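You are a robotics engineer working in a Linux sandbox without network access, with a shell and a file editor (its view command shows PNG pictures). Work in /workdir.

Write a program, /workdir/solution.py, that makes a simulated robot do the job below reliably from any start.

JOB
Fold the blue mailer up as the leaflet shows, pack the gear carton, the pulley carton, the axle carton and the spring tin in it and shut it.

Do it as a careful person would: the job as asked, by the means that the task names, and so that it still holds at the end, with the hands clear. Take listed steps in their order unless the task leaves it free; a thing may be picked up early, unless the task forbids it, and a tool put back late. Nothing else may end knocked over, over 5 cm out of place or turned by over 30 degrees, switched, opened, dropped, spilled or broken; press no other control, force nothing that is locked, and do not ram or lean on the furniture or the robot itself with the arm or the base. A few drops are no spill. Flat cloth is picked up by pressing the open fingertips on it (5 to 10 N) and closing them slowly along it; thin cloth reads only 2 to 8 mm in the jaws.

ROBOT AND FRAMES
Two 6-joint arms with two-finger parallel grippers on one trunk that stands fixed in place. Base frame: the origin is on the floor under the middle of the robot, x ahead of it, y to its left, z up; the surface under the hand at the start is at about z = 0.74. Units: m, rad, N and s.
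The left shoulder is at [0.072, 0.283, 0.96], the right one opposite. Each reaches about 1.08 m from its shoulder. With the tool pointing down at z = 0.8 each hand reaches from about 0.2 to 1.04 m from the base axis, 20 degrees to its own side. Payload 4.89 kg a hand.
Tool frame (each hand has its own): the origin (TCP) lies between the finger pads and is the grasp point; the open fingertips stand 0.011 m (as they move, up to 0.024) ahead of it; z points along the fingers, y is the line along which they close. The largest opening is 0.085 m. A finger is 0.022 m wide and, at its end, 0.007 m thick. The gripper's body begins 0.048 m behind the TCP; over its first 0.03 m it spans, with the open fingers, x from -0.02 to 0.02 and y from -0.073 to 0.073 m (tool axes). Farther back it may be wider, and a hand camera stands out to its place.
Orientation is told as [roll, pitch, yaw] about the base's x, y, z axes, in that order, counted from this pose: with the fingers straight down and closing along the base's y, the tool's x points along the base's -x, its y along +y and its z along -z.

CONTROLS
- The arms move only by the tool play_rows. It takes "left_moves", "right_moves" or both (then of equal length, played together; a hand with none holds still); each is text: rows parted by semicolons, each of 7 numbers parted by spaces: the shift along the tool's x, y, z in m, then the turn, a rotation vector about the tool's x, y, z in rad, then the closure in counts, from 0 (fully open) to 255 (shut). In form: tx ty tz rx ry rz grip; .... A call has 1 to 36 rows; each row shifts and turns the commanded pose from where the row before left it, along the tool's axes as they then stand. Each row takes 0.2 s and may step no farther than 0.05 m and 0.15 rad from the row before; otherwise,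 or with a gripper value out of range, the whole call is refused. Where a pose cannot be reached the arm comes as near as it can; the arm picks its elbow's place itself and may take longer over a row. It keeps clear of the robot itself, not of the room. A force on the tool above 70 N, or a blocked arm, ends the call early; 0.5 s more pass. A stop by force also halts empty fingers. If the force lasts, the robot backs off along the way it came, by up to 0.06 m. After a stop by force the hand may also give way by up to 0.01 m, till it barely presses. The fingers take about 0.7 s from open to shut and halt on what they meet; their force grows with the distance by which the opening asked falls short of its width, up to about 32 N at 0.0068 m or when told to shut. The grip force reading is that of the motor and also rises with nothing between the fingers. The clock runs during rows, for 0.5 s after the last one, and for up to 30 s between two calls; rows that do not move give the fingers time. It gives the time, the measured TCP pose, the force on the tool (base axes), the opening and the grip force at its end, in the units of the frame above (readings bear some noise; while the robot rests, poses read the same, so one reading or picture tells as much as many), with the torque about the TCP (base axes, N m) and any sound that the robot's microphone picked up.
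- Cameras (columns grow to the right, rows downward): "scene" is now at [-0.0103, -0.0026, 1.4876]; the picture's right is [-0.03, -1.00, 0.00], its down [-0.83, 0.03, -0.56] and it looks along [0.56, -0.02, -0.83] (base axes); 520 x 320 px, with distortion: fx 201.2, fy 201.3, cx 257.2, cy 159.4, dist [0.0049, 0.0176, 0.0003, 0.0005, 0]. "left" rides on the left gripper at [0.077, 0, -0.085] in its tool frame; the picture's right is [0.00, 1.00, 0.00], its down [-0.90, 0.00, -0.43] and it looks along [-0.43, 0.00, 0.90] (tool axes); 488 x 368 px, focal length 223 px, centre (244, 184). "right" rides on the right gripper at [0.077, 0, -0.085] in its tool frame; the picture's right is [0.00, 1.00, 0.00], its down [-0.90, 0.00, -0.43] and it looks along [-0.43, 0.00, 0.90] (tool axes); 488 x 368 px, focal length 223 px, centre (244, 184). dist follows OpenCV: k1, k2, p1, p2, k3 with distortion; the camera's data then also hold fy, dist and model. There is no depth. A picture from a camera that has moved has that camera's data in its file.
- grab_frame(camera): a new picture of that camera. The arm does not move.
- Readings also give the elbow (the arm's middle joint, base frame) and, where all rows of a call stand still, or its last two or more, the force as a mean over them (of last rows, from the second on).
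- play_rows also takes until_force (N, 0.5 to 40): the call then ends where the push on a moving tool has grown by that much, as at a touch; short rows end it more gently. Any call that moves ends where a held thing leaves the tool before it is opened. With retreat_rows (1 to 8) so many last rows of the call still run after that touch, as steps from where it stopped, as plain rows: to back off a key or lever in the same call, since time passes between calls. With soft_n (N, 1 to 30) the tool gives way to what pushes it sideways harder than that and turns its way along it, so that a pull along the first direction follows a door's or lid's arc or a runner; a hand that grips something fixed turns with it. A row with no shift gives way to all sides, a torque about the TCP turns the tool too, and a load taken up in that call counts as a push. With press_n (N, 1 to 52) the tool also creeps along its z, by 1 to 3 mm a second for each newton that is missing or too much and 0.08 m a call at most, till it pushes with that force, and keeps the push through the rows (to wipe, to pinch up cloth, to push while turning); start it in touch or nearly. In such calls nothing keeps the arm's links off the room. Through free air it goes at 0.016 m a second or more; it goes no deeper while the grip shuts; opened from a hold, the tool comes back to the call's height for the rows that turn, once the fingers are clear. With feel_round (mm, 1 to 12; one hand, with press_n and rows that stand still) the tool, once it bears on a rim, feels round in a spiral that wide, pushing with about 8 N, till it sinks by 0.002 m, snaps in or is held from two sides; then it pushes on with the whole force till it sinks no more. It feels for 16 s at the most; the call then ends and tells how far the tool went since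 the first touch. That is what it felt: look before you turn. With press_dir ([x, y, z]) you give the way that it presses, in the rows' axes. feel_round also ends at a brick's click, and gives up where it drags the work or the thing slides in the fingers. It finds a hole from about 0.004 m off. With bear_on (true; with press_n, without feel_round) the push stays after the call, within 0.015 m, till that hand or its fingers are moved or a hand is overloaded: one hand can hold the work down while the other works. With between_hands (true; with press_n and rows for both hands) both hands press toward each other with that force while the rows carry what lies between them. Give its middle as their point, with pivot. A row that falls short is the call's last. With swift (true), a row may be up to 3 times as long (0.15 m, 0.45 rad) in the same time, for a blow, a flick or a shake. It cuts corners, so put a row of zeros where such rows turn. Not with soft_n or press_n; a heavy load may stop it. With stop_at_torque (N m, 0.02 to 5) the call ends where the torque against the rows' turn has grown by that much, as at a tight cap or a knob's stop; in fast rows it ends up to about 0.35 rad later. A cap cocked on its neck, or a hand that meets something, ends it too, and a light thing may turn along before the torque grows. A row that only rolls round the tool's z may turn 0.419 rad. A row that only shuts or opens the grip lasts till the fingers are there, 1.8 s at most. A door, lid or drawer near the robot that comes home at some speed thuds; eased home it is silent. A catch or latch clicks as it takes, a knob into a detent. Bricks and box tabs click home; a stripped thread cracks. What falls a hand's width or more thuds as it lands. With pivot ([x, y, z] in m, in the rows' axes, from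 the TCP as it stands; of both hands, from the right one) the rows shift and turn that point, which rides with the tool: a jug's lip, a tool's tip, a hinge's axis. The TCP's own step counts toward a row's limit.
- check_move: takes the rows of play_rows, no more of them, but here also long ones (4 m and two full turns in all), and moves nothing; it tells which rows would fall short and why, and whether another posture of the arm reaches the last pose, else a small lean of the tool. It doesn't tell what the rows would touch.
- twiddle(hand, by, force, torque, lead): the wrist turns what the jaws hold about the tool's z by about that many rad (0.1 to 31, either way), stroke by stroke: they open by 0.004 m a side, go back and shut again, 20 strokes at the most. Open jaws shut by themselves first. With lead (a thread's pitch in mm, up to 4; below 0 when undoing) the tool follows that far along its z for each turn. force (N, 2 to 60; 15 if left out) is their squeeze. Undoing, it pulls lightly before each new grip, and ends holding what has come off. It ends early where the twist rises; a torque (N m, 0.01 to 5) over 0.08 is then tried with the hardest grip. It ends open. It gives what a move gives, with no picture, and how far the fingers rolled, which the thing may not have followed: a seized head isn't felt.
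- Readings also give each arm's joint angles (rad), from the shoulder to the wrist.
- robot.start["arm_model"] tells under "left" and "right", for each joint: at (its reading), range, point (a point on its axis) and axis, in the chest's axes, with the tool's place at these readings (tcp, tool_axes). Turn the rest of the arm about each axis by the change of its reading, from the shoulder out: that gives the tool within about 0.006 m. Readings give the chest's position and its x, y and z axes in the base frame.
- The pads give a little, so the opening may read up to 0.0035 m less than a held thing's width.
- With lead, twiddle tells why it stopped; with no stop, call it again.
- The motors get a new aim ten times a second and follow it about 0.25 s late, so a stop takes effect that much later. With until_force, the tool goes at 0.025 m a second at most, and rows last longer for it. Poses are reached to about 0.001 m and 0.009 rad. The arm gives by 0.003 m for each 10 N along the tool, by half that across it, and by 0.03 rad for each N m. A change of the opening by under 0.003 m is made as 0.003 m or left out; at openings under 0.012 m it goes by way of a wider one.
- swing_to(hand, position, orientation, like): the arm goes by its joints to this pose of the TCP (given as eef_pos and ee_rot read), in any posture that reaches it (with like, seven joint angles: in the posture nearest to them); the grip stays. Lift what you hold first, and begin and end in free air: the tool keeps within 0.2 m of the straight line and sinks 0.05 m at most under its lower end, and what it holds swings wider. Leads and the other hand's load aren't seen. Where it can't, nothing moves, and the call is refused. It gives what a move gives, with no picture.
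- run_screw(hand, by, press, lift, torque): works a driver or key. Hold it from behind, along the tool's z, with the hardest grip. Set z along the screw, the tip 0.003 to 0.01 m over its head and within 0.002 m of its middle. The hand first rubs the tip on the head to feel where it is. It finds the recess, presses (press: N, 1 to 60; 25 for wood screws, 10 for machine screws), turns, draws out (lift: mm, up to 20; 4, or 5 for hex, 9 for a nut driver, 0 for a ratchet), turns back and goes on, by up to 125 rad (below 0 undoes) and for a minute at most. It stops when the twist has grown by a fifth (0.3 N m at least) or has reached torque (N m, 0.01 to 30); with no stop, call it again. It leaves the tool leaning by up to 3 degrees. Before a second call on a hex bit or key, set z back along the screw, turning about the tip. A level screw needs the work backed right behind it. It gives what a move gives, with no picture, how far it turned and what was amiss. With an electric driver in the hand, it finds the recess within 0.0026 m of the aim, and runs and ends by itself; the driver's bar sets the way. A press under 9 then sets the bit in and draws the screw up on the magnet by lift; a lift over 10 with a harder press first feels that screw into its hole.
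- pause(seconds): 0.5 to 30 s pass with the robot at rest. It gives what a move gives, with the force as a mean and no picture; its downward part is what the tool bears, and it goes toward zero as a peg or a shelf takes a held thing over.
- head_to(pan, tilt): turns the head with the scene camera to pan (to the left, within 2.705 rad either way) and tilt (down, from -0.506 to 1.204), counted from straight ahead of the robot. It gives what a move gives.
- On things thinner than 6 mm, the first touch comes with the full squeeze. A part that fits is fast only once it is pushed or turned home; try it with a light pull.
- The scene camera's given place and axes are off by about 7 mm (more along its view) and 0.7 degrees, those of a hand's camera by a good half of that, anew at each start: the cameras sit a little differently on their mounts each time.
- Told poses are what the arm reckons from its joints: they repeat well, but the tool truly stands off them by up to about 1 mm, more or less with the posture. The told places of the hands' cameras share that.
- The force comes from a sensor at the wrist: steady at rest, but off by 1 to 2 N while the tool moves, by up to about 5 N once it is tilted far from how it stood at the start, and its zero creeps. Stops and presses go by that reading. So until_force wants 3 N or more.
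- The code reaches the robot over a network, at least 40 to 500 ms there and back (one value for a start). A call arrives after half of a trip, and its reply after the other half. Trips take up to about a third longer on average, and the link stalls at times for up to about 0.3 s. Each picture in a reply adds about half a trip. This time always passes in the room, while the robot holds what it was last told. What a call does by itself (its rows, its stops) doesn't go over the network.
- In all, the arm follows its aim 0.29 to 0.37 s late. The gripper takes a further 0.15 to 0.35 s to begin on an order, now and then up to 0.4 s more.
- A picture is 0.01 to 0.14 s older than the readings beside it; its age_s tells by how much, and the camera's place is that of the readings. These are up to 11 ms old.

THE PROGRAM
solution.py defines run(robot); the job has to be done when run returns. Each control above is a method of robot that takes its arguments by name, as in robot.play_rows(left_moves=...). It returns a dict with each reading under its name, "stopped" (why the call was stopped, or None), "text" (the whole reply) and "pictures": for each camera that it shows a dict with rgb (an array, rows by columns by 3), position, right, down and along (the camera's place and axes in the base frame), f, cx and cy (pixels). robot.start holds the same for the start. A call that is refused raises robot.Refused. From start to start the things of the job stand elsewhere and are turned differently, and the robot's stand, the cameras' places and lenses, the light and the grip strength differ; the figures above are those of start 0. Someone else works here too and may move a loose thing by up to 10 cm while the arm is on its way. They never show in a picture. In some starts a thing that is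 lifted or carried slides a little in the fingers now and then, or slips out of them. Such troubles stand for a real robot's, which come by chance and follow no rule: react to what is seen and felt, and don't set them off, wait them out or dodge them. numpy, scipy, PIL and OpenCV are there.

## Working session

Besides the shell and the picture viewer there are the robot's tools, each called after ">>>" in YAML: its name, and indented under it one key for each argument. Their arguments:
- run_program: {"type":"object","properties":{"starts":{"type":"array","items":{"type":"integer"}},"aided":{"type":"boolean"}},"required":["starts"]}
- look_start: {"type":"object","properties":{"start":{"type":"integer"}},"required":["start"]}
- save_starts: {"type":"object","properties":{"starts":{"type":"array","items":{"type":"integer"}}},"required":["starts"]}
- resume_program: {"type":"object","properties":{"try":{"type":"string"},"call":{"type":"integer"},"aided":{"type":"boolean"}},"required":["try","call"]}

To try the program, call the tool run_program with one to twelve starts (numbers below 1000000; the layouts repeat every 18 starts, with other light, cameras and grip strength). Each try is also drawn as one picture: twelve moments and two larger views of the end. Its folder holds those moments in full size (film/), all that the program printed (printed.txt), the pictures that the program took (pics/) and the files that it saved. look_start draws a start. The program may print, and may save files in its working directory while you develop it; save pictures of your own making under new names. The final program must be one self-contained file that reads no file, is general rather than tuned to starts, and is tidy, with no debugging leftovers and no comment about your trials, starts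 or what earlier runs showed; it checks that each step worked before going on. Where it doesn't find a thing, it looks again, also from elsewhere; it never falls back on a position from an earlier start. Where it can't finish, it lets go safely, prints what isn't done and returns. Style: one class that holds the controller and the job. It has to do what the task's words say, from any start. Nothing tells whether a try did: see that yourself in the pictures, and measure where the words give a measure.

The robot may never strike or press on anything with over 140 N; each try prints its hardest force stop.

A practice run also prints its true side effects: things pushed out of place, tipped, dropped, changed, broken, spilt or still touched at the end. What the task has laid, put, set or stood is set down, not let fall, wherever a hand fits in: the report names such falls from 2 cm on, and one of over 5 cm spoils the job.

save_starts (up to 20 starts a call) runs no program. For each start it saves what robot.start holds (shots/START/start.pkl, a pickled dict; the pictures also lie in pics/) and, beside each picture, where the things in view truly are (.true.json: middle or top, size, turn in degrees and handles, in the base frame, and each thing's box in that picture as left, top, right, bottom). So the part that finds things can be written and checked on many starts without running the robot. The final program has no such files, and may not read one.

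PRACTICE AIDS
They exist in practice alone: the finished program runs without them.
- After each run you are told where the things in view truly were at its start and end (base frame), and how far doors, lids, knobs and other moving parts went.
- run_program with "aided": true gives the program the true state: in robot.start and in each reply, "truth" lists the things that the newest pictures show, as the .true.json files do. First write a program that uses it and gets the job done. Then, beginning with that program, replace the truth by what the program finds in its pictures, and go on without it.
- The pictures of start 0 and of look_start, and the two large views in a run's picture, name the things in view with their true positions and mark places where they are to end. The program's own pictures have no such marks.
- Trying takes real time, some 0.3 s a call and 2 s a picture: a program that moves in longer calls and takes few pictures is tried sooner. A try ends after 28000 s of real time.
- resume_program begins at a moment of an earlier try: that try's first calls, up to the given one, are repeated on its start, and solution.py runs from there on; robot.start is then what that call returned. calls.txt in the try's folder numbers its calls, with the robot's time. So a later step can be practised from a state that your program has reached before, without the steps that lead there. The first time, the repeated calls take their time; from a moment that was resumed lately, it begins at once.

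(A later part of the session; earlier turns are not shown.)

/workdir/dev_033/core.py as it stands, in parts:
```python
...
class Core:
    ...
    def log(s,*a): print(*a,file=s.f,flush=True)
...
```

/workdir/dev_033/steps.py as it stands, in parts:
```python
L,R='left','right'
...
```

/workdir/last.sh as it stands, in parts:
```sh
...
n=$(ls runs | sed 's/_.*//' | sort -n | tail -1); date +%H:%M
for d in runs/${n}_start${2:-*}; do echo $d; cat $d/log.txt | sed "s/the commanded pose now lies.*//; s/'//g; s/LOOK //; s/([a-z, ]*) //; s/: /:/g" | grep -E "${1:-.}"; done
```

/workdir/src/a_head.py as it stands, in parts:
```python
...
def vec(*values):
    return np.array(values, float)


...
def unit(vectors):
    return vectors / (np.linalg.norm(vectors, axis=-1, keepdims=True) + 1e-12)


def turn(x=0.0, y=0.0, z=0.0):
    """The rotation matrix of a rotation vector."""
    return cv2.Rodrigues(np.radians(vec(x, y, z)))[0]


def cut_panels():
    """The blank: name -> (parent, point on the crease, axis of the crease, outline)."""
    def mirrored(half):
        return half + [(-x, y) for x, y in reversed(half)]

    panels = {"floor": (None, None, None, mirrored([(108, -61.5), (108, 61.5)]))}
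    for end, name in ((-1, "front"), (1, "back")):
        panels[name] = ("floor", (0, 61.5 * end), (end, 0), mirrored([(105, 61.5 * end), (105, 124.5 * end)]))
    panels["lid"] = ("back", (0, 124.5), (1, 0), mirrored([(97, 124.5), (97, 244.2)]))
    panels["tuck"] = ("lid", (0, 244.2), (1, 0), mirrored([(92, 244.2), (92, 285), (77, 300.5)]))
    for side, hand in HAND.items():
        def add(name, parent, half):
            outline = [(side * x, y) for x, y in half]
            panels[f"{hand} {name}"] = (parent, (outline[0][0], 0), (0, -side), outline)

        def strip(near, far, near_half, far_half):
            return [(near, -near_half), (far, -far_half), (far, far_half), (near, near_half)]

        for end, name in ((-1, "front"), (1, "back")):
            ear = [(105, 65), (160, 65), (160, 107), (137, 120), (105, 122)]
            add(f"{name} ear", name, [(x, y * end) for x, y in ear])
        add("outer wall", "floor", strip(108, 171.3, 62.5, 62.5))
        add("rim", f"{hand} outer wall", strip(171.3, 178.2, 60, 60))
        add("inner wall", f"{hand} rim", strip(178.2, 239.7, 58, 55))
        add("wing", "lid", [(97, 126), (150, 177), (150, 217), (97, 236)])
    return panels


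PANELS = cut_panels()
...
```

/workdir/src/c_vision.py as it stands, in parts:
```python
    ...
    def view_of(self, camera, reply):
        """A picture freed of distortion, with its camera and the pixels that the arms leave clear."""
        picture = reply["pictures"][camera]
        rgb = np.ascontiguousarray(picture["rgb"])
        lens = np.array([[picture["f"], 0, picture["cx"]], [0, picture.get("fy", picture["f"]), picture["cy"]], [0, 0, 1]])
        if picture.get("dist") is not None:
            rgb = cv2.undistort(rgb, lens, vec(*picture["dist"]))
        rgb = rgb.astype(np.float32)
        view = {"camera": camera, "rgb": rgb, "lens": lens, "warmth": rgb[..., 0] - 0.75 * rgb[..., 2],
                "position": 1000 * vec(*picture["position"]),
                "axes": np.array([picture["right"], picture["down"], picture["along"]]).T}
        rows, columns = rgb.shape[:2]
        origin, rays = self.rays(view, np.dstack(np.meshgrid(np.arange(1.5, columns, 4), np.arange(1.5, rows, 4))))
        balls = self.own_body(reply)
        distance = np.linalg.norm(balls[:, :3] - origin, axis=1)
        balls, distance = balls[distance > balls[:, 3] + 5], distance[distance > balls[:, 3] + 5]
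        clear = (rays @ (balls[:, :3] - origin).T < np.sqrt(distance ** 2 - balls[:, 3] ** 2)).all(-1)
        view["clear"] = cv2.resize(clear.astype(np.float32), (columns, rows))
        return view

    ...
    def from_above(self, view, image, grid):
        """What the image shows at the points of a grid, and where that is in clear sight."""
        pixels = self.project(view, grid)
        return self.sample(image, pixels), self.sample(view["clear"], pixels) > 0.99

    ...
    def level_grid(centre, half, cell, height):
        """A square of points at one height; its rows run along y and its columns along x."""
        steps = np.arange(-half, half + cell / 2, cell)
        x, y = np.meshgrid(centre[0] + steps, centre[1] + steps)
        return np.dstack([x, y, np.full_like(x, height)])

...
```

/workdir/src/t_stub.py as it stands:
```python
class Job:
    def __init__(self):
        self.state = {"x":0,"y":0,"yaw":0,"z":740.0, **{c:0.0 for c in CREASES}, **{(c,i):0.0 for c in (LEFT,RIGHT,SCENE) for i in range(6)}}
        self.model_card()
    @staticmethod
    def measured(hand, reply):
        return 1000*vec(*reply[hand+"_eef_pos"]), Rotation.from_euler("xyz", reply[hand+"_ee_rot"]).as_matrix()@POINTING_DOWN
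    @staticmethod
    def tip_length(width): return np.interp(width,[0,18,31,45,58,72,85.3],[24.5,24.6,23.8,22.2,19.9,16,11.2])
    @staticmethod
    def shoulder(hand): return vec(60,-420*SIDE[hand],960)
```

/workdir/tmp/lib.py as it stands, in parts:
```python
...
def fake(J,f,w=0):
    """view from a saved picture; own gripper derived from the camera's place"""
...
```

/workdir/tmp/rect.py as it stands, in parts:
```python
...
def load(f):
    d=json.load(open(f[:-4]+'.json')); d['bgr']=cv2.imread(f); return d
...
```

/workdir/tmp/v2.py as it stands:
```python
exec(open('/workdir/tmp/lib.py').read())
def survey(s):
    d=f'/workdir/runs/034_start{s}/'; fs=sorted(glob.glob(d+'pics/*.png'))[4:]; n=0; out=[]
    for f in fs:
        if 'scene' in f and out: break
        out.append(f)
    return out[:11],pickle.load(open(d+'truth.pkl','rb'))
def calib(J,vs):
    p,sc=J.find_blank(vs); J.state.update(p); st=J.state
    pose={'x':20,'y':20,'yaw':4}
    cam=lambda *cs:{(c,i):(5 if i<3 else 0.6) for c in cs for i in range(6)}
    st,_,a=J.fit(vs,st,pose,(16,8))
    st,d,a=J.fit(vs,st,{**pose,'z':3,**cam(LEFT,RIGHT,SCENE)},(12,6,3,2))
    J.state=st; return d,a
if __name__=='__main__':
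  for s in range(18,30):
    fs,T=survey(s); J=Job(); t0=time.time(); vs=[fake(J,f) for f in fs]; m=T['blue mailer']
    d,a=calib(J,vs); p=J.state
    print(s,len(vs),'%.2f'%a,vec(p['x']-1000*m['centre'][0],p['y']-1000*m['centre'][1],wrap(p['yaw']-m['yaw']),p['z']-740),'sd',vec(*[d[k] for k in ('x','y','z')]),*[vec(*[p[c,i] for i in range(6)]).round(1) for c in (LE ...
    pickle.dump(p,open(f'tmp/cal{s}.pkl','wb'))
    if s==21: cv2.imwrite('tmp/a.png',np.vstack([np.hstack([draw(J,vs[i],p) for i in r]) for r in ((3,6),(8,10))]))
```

View /workdir/tmp/a.png

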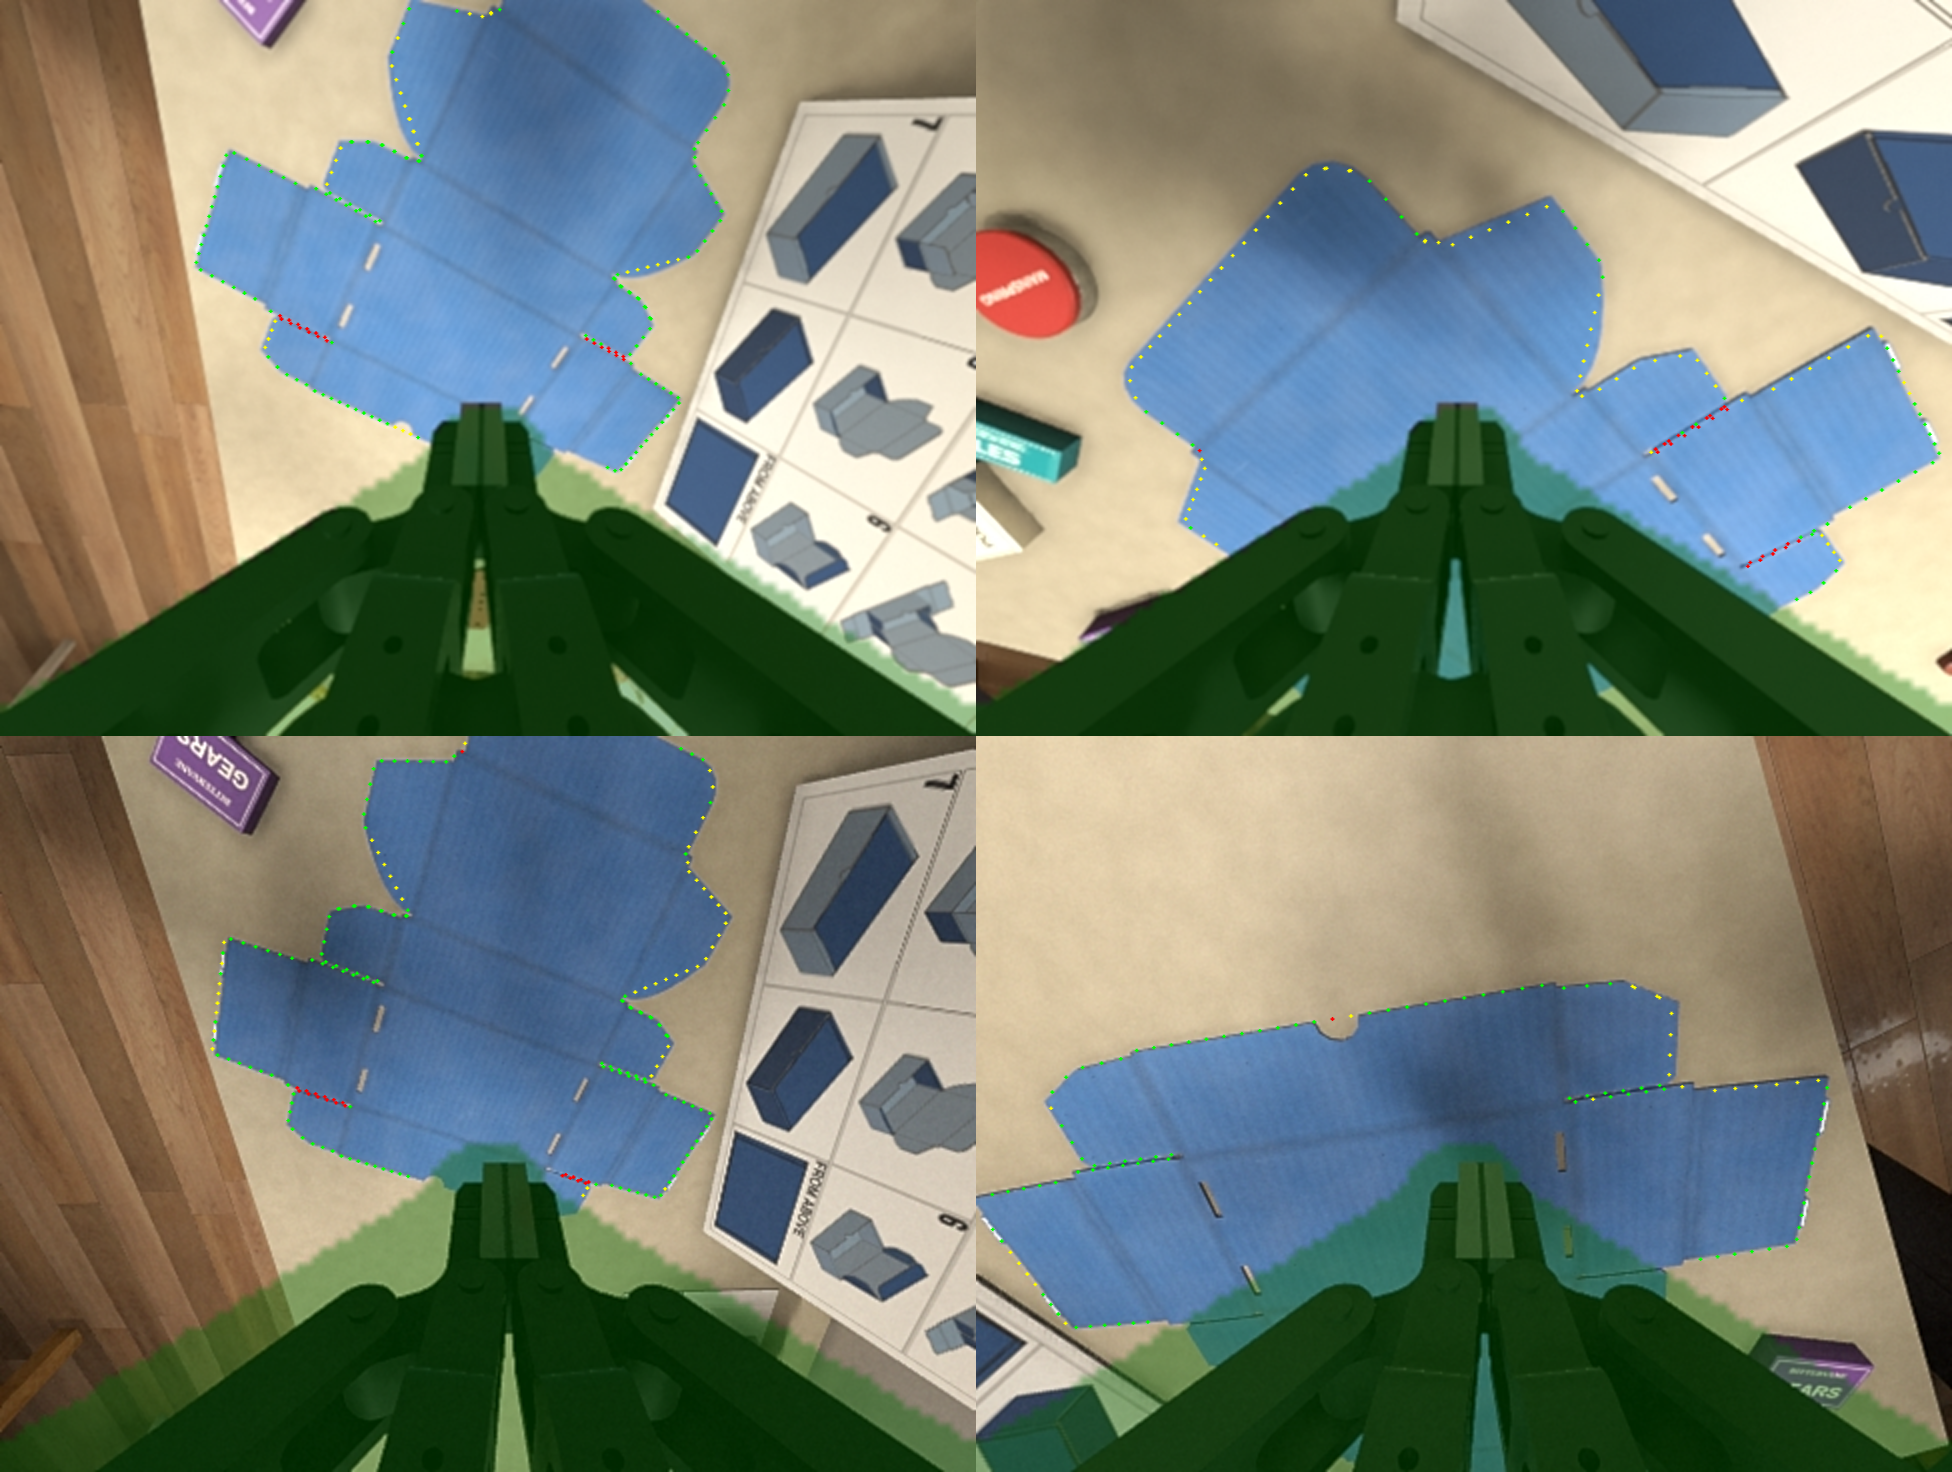

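```bash
cd /workdir && cat > tmp/v3.py <<'E'
exec(open('/workdir/tmp/v2.py').read().replace("__name__=='__main__'","0"))
res=0.25; xs=np.arange(0,255,res); ys=np.arange(-135,315,res); X,Y=np.meshgrid(xs,ys)
acc=0;wt=0
for s in range(18,30):
    fs,T=survey(s); J=Job(); J.state=p=pickle.load(open(f'tmp/cal{s}.pkl','rb'))
    for f in fs[1:]:
        v=fake(J,f); 
        if v['position'][2]>1000: continue
        for sx in (1,-1):
            P=np.dstack([sx*X,Y,X*0+3])@turn(z=p['yaw']).T+vec(p['x'],p['y'],p['z'])
            im,ok=J.from_above(v,v['rgb'],P); d=np.linalg.norm(P-v['position'],axis=-1); w=ok*(200/d)**8
            acc=acc+im*w[...,None]; wt=wt+w
im=acc/(wt[...,None]+1e-9); g=im[...,0]-.75*im[...,2]
lo,hi=np.median(g[(X<90)&(abs(Y)<50)]),np.median(g[(X>180)&(Y>90)&(Y<130)])
c=max(cv2.findContours(np.uint8(g<(lo+hi)/2),cv2.RETR_EXTERNAL,cv2.CHAIN_APPROX_NONE)[0],key=len)
print([(round(xs[a],1),round(ys[b],1)) for a,b in cv2.approxPolyDP(c,0.45/res,True)[:,0]].__repr__().replace('np.float64','').replace('(','').replace(')',''))
out=np.uint8(im[...,::-1]).copy()
for *_,o in PANELS.values(): cv2.polylines(out,[np.int32((np.array(o)-(xs[0],ys[0]))/res)],True,(0,0,255),1)
cv2.imwrite('tmp/a.png',cv2.resize(np.rot90(out),None,fx=.9,fy=.9,interpolation=cv2.INTER_AREA))
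E
python3 tmp/v3.py
```

```text
[13.0, -124.2, 10.8, -123.0, 9.2, -119.0, 6.8, -116.2, 3.8, -114.5, 0.0, -114.0, 0.0, 300.5, 70.2, 300.5, 78.5, 298.8, 83.0, 296.0, 87.0, 292.5, 90.8, 286.2, 92.5, 277.0, 92.5, 247.0, 93.8, 245.0, 97.2, 243.2, 98.2, 238.0, 99.5, 236.8, 147.0, 219.5, 149.8, 217.8, 150.5, 215.8, 150.8, 179.0, 148.8, 173.8, 141.8, 161.8, 134.8, 151.8, 122.5, 138.2, 114.8, 132.2, 100.5, 125.8, 104.5, 124.5, 107.8, 122.0, 138.0, 119.5, 161.5, 106.2, 162.2, 104.5, 162.2, 69.5, 161.2, 67.2, 158.8, 64.5, 159.0, 63.2, 170.5, 62.5, 171.5, 62.0, 173.0, 58.8, 175.0, 58.2, 236.5, 55.5, 238.0, 54.8, 238.5, 45.5, 240.2, 42.5, 239.5, 40.8, 239.2, 30.5, 239.5, 23.5, 240.2, 21.5, 238.5, 19.0, 238.5, -19.0, 240.5, -21.8, 239.5, -24.0, 239.5, -40.8, 240.5, -42.5, 238.5, -45.5, 238.2, -54.8, 236.5, -55.8, 174.2, -58.5, 172.2, -59.8, 171.0, -62.5, 161.2, -63.0, 158.8, -63.8, 159.0, -65.2, 161.8, -68.5, 162.2, -71.0, 162.0, -105.5, 159.8, -107.8, 138.2, -119.5, 132.8, -120.5, 108.5, -122.0, 103.5, -124.2]
```

View /workdir/tmp/a.png

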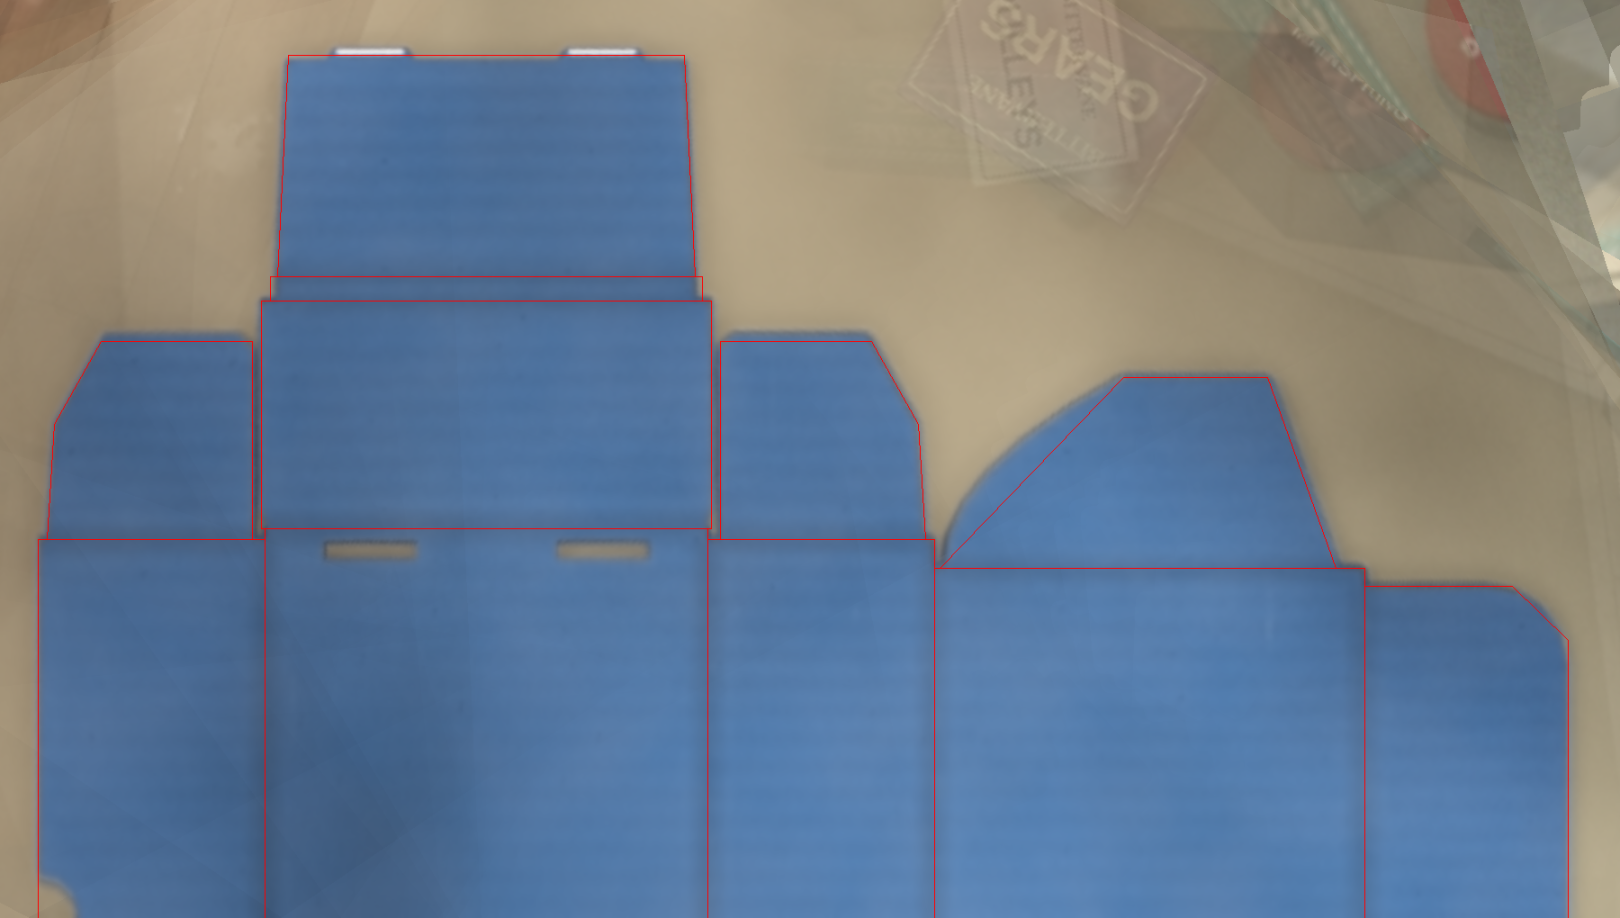

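```bash
cd /workdir && python3 - <<'E'
s=open('src/a_head.py').read()
s=s.replace("[(92, 244.2), (92, 285), (77, 300.5)]","[(92.5, 244.2), (92.5, 278), (90, 288), (81, 297.5), (71, 300.5)]")
s=s.replace("[(105, 65), (160, 65), (160, 107), (137, 120), (105, 122)]","[(105, 64.5), (162.2, 65), (162.2, 106), (138, 119.6), (105, 122.3)]")
s=s.replace("strip(171.3, 178.2, 60, 60)","strip(171.3, 178.2, 58.3, 58.3)").replace("strip(178.2, 239.7, 58, 55)","strip(178.2, 238.5, 58.3, 55.3)")
s=s.replace("[(97, 126), (150, 177), (150, 217), (97, 236)]","[(97, 125), (111, 129.7), (123, 138.5), (138, 156), (150.7, 177), (150.7, 218), (97, 237.3)]")
open('src/a_head.py','w').write(s)
s=open('tmp/v2.py').read().replace("'z':3","'z':0.5")
open('tmp/v2.py','w').write(s)
E
python3 tmp/v2.py | cut -c1-60; grep -h -B1 -A1 '\*' runs/026_start10/log.txt | grep '\*' | head -5
cat > tmp/m1.py <<'E'
exec(open('/workdir/tmp/v2.py').read().replace("__name__=='__main__'","0"))
def bare(J,v,grid,ring):
    rgb=cv2.GaussianBlur(v['rgb'],(0,0),0.7); L=np.log(rgb+12)
    feat=np.dstack([L[...,0]-L[...,1],L[...,1]-L[...,2],L[...,1]])
    k=np.ones((3,3),np.uint8); rough=(cv2.dilate(L,k)-cv2.erode(L,k)).max(-1)
    f,ok=J.from_above(v,np.dstack([feat,rough]),grid)
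    if (ok&ring).sum()<60: return None
    ref=np.median(f[ok&ring],0)
    good=(abs(f[...,0]-ref[0])<0.06)&(abs(f[...,1]-ref[1])<0.075)&(f[...,2]>ref[2]-1.1)&(f[...,3]<0.12)
    return good,ok
outs=[]
for s in range(18,30):
    fs,T=survey(s); J=Job(); J.state=p=pickle.load(open(f'tmp/cal{s}.pkl','rb')); cell=5
    grid=J.level_grid((550,-150),550,cell,740)
    loc=(grid-vec(p['x'],p['y'],740))@turn(z=p['yaw']); blank=np.zeros(grid.shape[:2],np.uint8)
    for *_,o in PANELS.values():
        c=(np.array(o)@turn(z=p['yaw'])[:2,:2].T+(p['x'],p['y'])-grid[0,0,:2])/cell; cv2.fillConvexPoly(blank,np.int32(c*16),1,shift=4)
    dist=ndimage.distance_transform_edt(1-blank)*cell; ring=(dist>8)&(dist<40)
    yes=0;tot=0;col=0;cw=0
    for f in fs:
        v=fake(J,f); r=bare(J,v,grid,ring)
        if r is None: continue
        d=grid-v['position']; w=r[1]*(400/np.linalg.norm(d,axis=-1))**2*(-unit(d)[...,2])**2
        yes=yes+w*r[0]; tot=tot+w; col=col+(w**3)[...,None]*J.from_above(v,v['rgb'],grid)[0]; cw=cw+w**3
    share=yes/(tot+1e-9); im=np.uint8(np.dstack([share,share,share])*255); im[tot==0]=(0,0,90); im[blank>0]=(200,100,0)
    c=np.uint8(col/(cw[...,None]+1e-20))[...,::-1]
    outs.append(np.vstack([a.transpose(1,0,2)[::-1,::-1] for a in (c,im)]))
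o=np.vstack([np.hstack(outs[i:i+6]) for i in (0,6)]); cv2.imwrite('tmp/a.png',cv2.resize(o,None,fx=1.45,fy=1.45,interpolation=cv2.INTER_CUBIC))
E
python3 tmp/m1.py
```

```text
18 11 0.76 [1.3  0.49 0.35 0.  ] sd [0.13 0.18 0.49] [-0.8  
19 11 0.69 [-0.26 -1.1   0.35  0.13] sd [0.22 0.26 0.49] [-0
20 11 0.73 [ 0.41  0.03 -0.11  0.11] sd [0.13 0.19 0.49] [-3
21 11 0.69 [1.08 0.26 0.7  0.03] sd [0.25 0.22 0.49] [-0.6  
22 11 0.75 [ 0.96  0.89 -0.03 -0.03] sd [0.17 0.21 0.49] [-1
23 11 0.76 [0.16 1.86 0.08 0.03] sd [0.16 0.17 0.49] [ 1.9  
24 11 0.74 [ 1.69 -0.08  0.35 -0.  ] sd [0.17 0.16 0.49] [-2
25 11 0.74 [-0.4  -1.1  -0.12 -0.02] sd [0.14 0.21 0.49] [ 1
26 11 0.74 [ 0.78 -0.15  0.13  0.06] sd [0.14 0.19 0.49] [ 0
27 11 0.73 [-1.58 -0.26  0.14  0.08] sd [0.16 0.2  0.49] [1.
28 11 0.74 [ 1.26 -0.43  0.64  0.01] sd [0.16 0.18 0.49] [ 2
29 11 0.76 [-0.96  0.47  0.14 -0.12] sd [0.16 0.14 0.49] [ 0
#4* l -177.7 -0.0 8.2 e 0.3 0.0 0.0 F 0.6 -0.1 1.7 w71 o -0 0 -0
#7* r -122.7 238.8 -0.2 e 0.3 -0.3 0.0 F -1.2 -1.0 1.4 w0 o -3 -1 44
#27* r -86.6 -134.8 -0.5 e -1.6 0.7 0.0 F -1.0 0.1 -0.3 w0 o -0 -2 45
#71* l -175.2 -1.0 66.6 e 0.0 0.0 0.0 F 0.4 -0.1 -0.2 w69 o 1 -0 0
#97* l -248.9 -5.5 -0.5 e 0.0 -0.5 0.0 F 0.5 -0.4 0.7 w0 o -2 -1 17
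```

View /workdir/tmp/a.png

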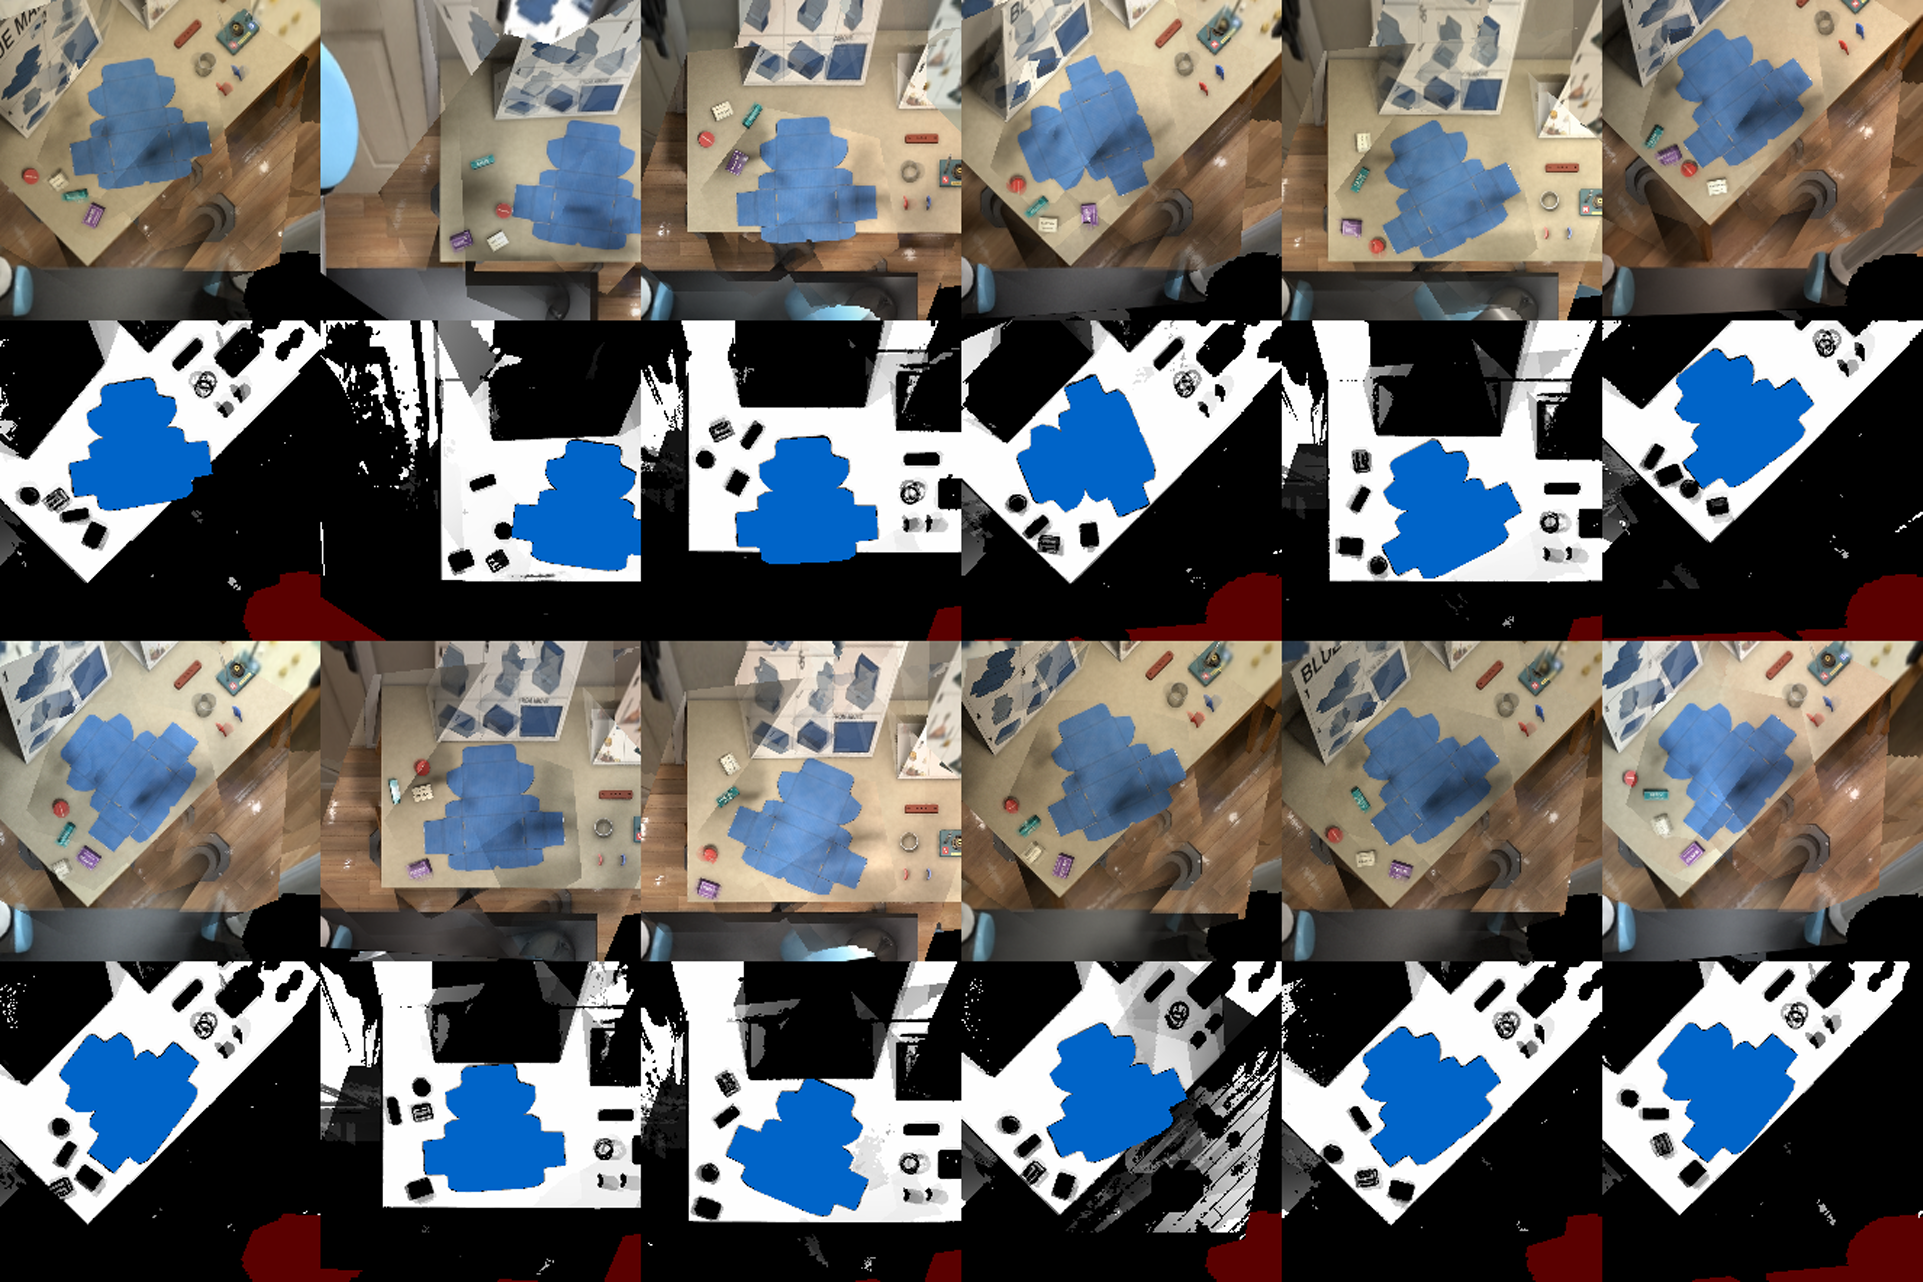

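```bash
cd /workdir
f(){ grep -E "$2" runs/$1_start10/log.txt | sed "s/'//g; s/LOOK //; s/([a-z, ]*) //; s/: /:/g; s/,//g" | cut -c1-${3:-150}; }
echo 026; f 026 "LOOK|edge|rc" | head -24; echo 029; f 029 "LOOK|edge|SOUND" | sed -E 's/(fw|bw):(8[5-9]|9[0-4])\.[0-9] //g' | cut -c1-130; echo 030;  f 030 "free|seat|SOUND" 260 | cut -c1-230 | tail -7
```

```text
026
#1  {} @585 -127 1 y-53 t0
edge [-119.5661  229.8713   -0.359 ]
#12 28 {l:25.6 bw:13.1} @1 -1 2 y-53 t0
#14 rest {l:3.3} @1 -1 3 y-53 t0
rc 166.1652459301666
#18 40 {llw:3.9 l:28.7 bw:18.0} @1 -1 2 y-53 t0
#20 66 {llw:4.6 l:36.5 bw:42.3} @1 -1 2 y-53 t0
#22 140 {llw:6.0 l:28.8 bw:121.1} @1 -1 2 y-53 t0
#24 rest {bw:67.1 l:16.4} @1 -1 2 y-53 t0
edge [ -86.335  -123.7589   -0.4642]
#33 39 {fw:33.0 bw:67.0 l:16.4} @-1 4 2 y-52 t0
#35 rest {fw:12.9 bw:67.0 l:16.4} @-1 4 2 y-52 t0
#37 50 {fw:55.8 bw:66.8 l:16.4} @-1 6 1 y-52 t0
#40 160 {lfe:-51.0 fw:154.3 bw:66.8 l:16.4 rfe:-51.0} @-0 6 1 y-52 t0
#42 free {lfe:-23.3 fw:90.3 bw:66.8 l:16.3} @-0 6 2 y-52 t0
#44 in {bw:66.8 lfe:-23.3 l:16.3 fw:90.3} @-1 -1 2 y-52 t0
#46 115 {bw:114.3 lfe:-23.3 l:15.8 fw:90.3} @-1 -1 2 y-52 t0
#49 160 {lbe:-37.6 bw:150.5 lfe:-23.3 l:3.4 fw:88.3} @-1 -1 1 y-52 t0
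#52 free {lbe:-17.1 lfe:-23.3 bw:91.3 fw:88.2 l:13.5} @-1 -1 2 y-52 t0
#54 walls {lbe:-17.1 lfe:-23.3 bw:91.3 fw:88.2 rfe:-23.3} @0 0 2 y-52 t0
#56 ear0 {rfe:-23.3 lbe:-17.1 lfe:-23.3 fw:88.2} @0 0 1 y-52 t0
#58 90 {rfe:98.0 lbe:-17.1 lfe:-23.3 rbe:-17.1} @-0 3 2 y-51 t0
#60 153 {rfe:156.0 fw:85.6 lbe:-17.1 lfe:-23.3 bw:79.4} @-0 3 2 y-51 t0
#62 free {lbe:-17.1 lfe:-23.3 rfe:92.0} @-0 3 2 y-51 t0
029
#2  {lbe:-17.1 lfe:-23.3 l:13.5} @589 -124 2 y-52 t0
#6 pinched {low:-3.2 lbe:-17.1 lfe:-23.3 rbe:-17.1 l:12.9} @0 0 5 y-52 t0
#9 tilted {liw:2.8 low:-4.2 lbe:-17.1 lfe:-23.3 rbe:-17.1 l:-21.6 bw:85.4} @0 -3 7 y-53 t0
#12 square {lbe:-17.1 lfe:-23.3 rbe:-17.1} @1 -3 3 y-53 t0
#17 free {lbe:-17.1 lfe:-23.3 rbe:-17.1} @1 -3 2 y-53 t0
#19 ear0 {rbe:-17.1 lbe:-17.1 lfe:-23.3} @0 0 2 y-53 t0
#21 152 {rbe:149.9 lbe:-17.1 lfe:-23.2 rfe:-23.2} @-1 1 2 y-53 t0
#23 free {lbe:-17.0 lfe:-23.2 rfe:-23.2 rbe:88.4} @-1 1 2 y-53 t0
#25 ear0 {rfe:-23.2 lbe:-17.0 lfe:-23.2 rbe:88.4} @-1 1 2 y-53 t0
#27 152 {rfe:151.5 rbe:88.3 lbe:-17.0 lfe:-23.2 bw:85.1} @-1 2 1 y-52 t0
#29 free {lbe:-17.0 lfe:-23.2 rfe:89.4 rbe:88.3} @-1 2 2 y-52 t0
#33 mid {rfe:89.4 rbe:88.3 bw:85.1} @0 0 1 y-52 t0
#38 held {rfe:89.3 rbe:88.3 bw:84.2 lfe:-23.2} @2 1 2 y-52 t0
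#40 ear0 {lbe:-17.0 rfe:89.3 rbe:88.3 bw:84.2} @0 0 2 y-52 t0
#42 152 {lbe:148.5 rfe:89.3 lfe:-23.2 rbe:88.3} @0 0 2 y-52 t0
#44 free {rfe:89.3 lfe:-23.2 rbe:88.3 lbe:87.5} @0 0 2 y-52 t0
#46 ear0 {lfe:-23.2 rfe:89.3 rbe:88.3 lbe:87.5} @0 0 2 y-52 t0
#48 152 {lfe:152.4 rfe:89.3 lbe:87.5 rbe:88.3 bw:85.3} @0 0 2 y-52 t0
#50 free {rfe:89.3 lfe:89.9 rbe:88.3 lbe:87.5 bw:85.3} @0 0 2 y-52 t0
edge [-239.24     -0.0643   -0.7379]
#58 S50 {liw:17.5 rfe:89.3 lwt:30.1 low:4.4 rbe:88.2 lbe:87.4 lfe:89.9} @1 1 1 y-52 t0
#60 rest {liw:4.8 rfe:89.3 lwt:12.3 rbe:88.2 lfe:89.9} @1 1 2 y-52 t0
#62 2268 {liw:18.4 rfe:89.3 lwt:56.3 low:17.2 lbe:87.4 lfe:89.8 rbe:88.2} @1 1 2 y-52 t0
#64 9172 {liw:15.5 lwt:60.3 rfe:89.3 low:86.7 lfe:89.8 lbe:89.1 rbe:88.2 bw:85.3} @1 1 1 y-52 t0
#72 open {liw:14.4 lwt:61.4 rfe:89.3 low:89.5 lfe:89.9 lbe:89.5 rbe:88.2} @1 1 1 y-52 t0
#74 (90 65) {liw:15.7 lwt:73.1 low:90.4 rfe:89.3 lfe:90.0 lbe:90.0 rbe:88.2 bw:85.3} @1 1 1 y-52 t0
#76 (105 62) {liw:15.4 lwt:87.1 low:90.3 lfe:89.9 lbe:89.8 rfe:89.3 rbe:88.2} @1 1 1 y-52 t0
#78 (120 55) {liw:19.8 lwt:96.8 low:90.4 lfe:90.2 lbe:90.0 rfe:89.3 rbe:88.2} @1 1 1 y-52 t0
#81 (132 49) {liw:29.6 lwt:99.2 low:90.3 lfe:89.8 lbe:89.9 rfe:89.2 rbe:88.2} @1 1 1 y-52 t0
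#84 (144 41) {liw:42.2 low:90.3 lwt:99.1 lfe:89.8 lbe:89.9 rfe:89.2 rbe:88.2} @1 1 1 y-52 t0
#87 (152 35) {liw:50.4 low:90.3 lwt:98.9 lfe:89.8 lbe:89.8 rfe:89.2 rbe:88.2} @1 1 1 y-52 t0
#90 (159 29) {liw:57.8 low:90.1 lwt:98.7 lfe:89.7 lbe:89.7 rfe:89.2 rbe:88.2 bw:86.1} @1 1 2 y-52 t0
#92 22 {liw:64.3 low:89.1 lwt:97.0 lfe:89.5 lbe:89.5 rfe:89.2 rbe:88.2 bw:86.1} @1 1 2 y-52 t0
#94 17 {liw:82.1 low:89.0 lwt:84.4 lfe:89.5 lbe:89.4 rfe:89.2 rbe:88.2 bw:86.0} @1 1 1 y-52 t0
#96 12 {liw:100.3 low:89.4 lwt:72.7 lfe:89.5 lbe:89.5 rfe:89.2 rbe:88.2 bw:86.0} @1 1 1 y-52 t0
#98 pinch {liw:110.1 low:90.0 lwt:69.9 lfe:89.6 lbe:89.6 rfe:89.2 rbe:88.2 bw:86.0} @1 1 1 y-52 t0
#100 down {liw:110.1 low:90.0 lwt:70.0 lfe:89.6 lbe:89.6 rfe:89.2 rbe:88.2 bw:86.0} @1 1 1 y-52 t0
#103 free {rfe:89.2 lwt:77.9 liw:101.3 low:89.7 lbe:89.5 lfe:89.6 rbe:88.2} @1 1 2 y-52 t0
#107  {lwt:78.0 liw:101.2 low:89.7 lfe:89.6 lbe:89.5 rfe:89.2} @1 1 1 y-52 t0
030
   SOUND heard:click click
#8 seat {lwt:80.8 liw:98.5 low:89.9 lfe:89.6 lbe:89.6 fw:89.6 bw:87.9} @0 0 1 y-52 t0
#10 seat {lwt:83.1 liw:96.2 low:90.0 lfe:89.8 lbe:89.6 fw:89.6 bw:88.0} @0 0 1 y-52 t0
#12 seat {lwt:93.9 liw:86.5 low:90.4 lfe:90.0 lbe:90.0 fw:89.6 bw:88.0} @0 0 1 y-52 t0
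#15 seated {lwt:92.8 liw:86.6 low:89.6 lbe:89.5 fw:89.6 bw:88.0} @-1 1 1 y-52 t0
#68 free {fw:90.0 rwt:78.7 lwt:92.6 liw:86.7 low:89.6 riw:100.6 row:89.7 rfe:89.6 rbe:89.5} @1 1 2 y-52 t0
#99 free {fw:91.2 liw:86.8 low:89.6 lwt:92.5 bw:91.2 rfe:89.6 rwt:80.2 riw:99.1} @-8 3 2 y-48 t1
```

```bash
cd /workdir && sed "s/the commanded pose now lies.*//; s/'//g; s/LOOK //; s/([a-z, ]*) //; s/: /:/g" runs/033_start10/log.txt | sed -E 's/(fw|bw|lwt|liw|low|row|rwt|riw|[lr][fb]e):(8[0-9]|9[0-9])\.[0-9],? ?//g' | cut -c1-110 | awk '/close0/{p=1} p||/free|wing0|carton|tin /' | tail -52
```

```text
#12 wing0 {rlw:92.7, } @0 0 2 y-69 t0
#39 free {llw:92.4, rlw:92.6, } @1 2 2 y-69 t0
#60 free {tfF:50.6, } @-1 0 2 y-69 t0
#70 gear carton {rlw:92.6, llw:92.3} @0 0 1 y-69 t0
gear carton [-15.8138  28.5644  12.    ] 111.0
gear carton [-51.6391  27.3204  12.    ] 112.0
#89 pulley carton {llw:92.3, rlw:92.6, l:-31.4} @0 0 1 y-69 t0
pulley carton [-15.8526 -21.7645  12.    ] -69.0
pulley carton [-56.7042 -22.1502  12.    ] -68.0
#108 axle carton {llw:92.3, l:-31.4, tfF:50.6, rlw:92.6, } @0 0 1 y-69 t0
axle carton [41.2099  1.3193 11.    ] 111.0
axle carton [41.2579 37.7198 11.    ] 111.0
#129 spring tin {rlw:92.6, llw:92.3, tfF:50.5} @0 0 1 y-69 t0
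spring tin [ 24.3484 -14.7022  12.    ] -146.0
#149 close0 {tfF:50.5, rlw:92.6, l:-31.4, llw:92.3, } @0 0 1 y-69 t0
#150 l -1.3 26.1 201.6 e -1.2 -0.5 0.4 F 0.1 1.2 1.0 w0 o -2 -2 24
#151 (5, 54.5, -1) {tfF:57.6, rlw:92.6, llw:92.3, } @0 0 1 y-69 t0
#152 l -1.5 -27.7 160.5 e -1.6 -1.5 1.7 F 0.2 -1.2 4.8 w0 o -2 -2 24
#153 (30, 80, -2) {tfF:79.5, rlw:92.6, l:27.6, llw:92.3, } @0 0 1 y-69 t0
#154 l -1.6 -42.8 129.5 e -1.7 -1.8 2.5 F -0.4 -3.4 5.9 w0 o -1 -2 24
#155 (45, 100, -3) {tfF:97.8, rlw:92.6, l:41.7, llw:92.3, } @0 0 1 y-69 t0
#156 l -1.3 -48.5 109.3 e -1.3 -2.9 2.1 F 1.0 -4.4 5.5 w0 o -1 -2 24
#157 (55, 112, -3) {rlw:92.6, tfF:104.5, l:53.7, llw:92.3, } @0 0 1 y-69 t0
#158 l -1.6 -52.9 97.2 e -1.6 -2.8 2.8 F 0.3 -5.5 5.2 w0 o -1 -1 23
#159 (62, 112, -3) {rlw:92.6, tfF:104.1, l:60.6, llw:92.3, } @0 0 1 y-69 t0
#160 l -1.6 -57.1 83.3 e -1.6 -3.0 2.2 F 1.2 -5.5 4.6 w0 o -1 -2 24
#161 (69, 110, -3) {tfF:103.8, rlw:92.6, l:68.0, llw:92.3, } @0 1 1 y-69 t0
#162 l -1.7 -60.3 68.3 e -1.6 -3.1 1.1 F -0.1 -5.9 3.2 w0 o -1 -2 24
#163 (76, 106, -3) {tfF:101.6, rlw:92.6, l:75.6, llw:92.3, } @0 1 1 y-69 t0
#164 l -2.0 -73.5 67.8 e -2.0 -0.5 0.7 F 0.8 0.9 1.7 w0 o -1 -2 24
#166 loose {rlw:92.6, tfF:99.7, l:74.8, llw:92.3, } @0 1 1 y-69 t0
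#167 l -1.9 -45.3 105.6 e -1.9 -0.2 0.6 F 0.2 0.6 1.1 w0 o -1 -2 25
#168 l -1.4 -45.8 61.3 e -1.4 -0.7 1.3 F 0.2 -0.7 2.9 w0 o -2 -2 24
#169 pressed {rlw:92.6, l:91.4, tfF:88.2, llw:92.3, } @0 1 1 y-69 t0
#170 l -1.7 -45.8 141.1 e -0.4 -0.2 -0.1 F -0.3 0.3 0.2 w0 o -1 -2 24
#172 shut {rlw:92.5, l:91.4, tfF:88.1, llw:92.3, } @0 1 1 y-69 t0
   ! stopped in row 3 (right hand):the held thing left the tool; the commanded pose is now the
#173* r 111.6 -3.5 129.4 e 0.0 0.0 0.0 F -1.7 -0.1 -0.1 w50 o 1 1 1
#174 r 111.5 -4.0 162.8 e -0.0 -0.4 0.1 F -1.2 0.1 -0.1 w50 o 1 0 1
#177  {l:91.4, tfF:88.1, rlw:92.5, llw:92.3, } @0 1 1 y-69 t0
```

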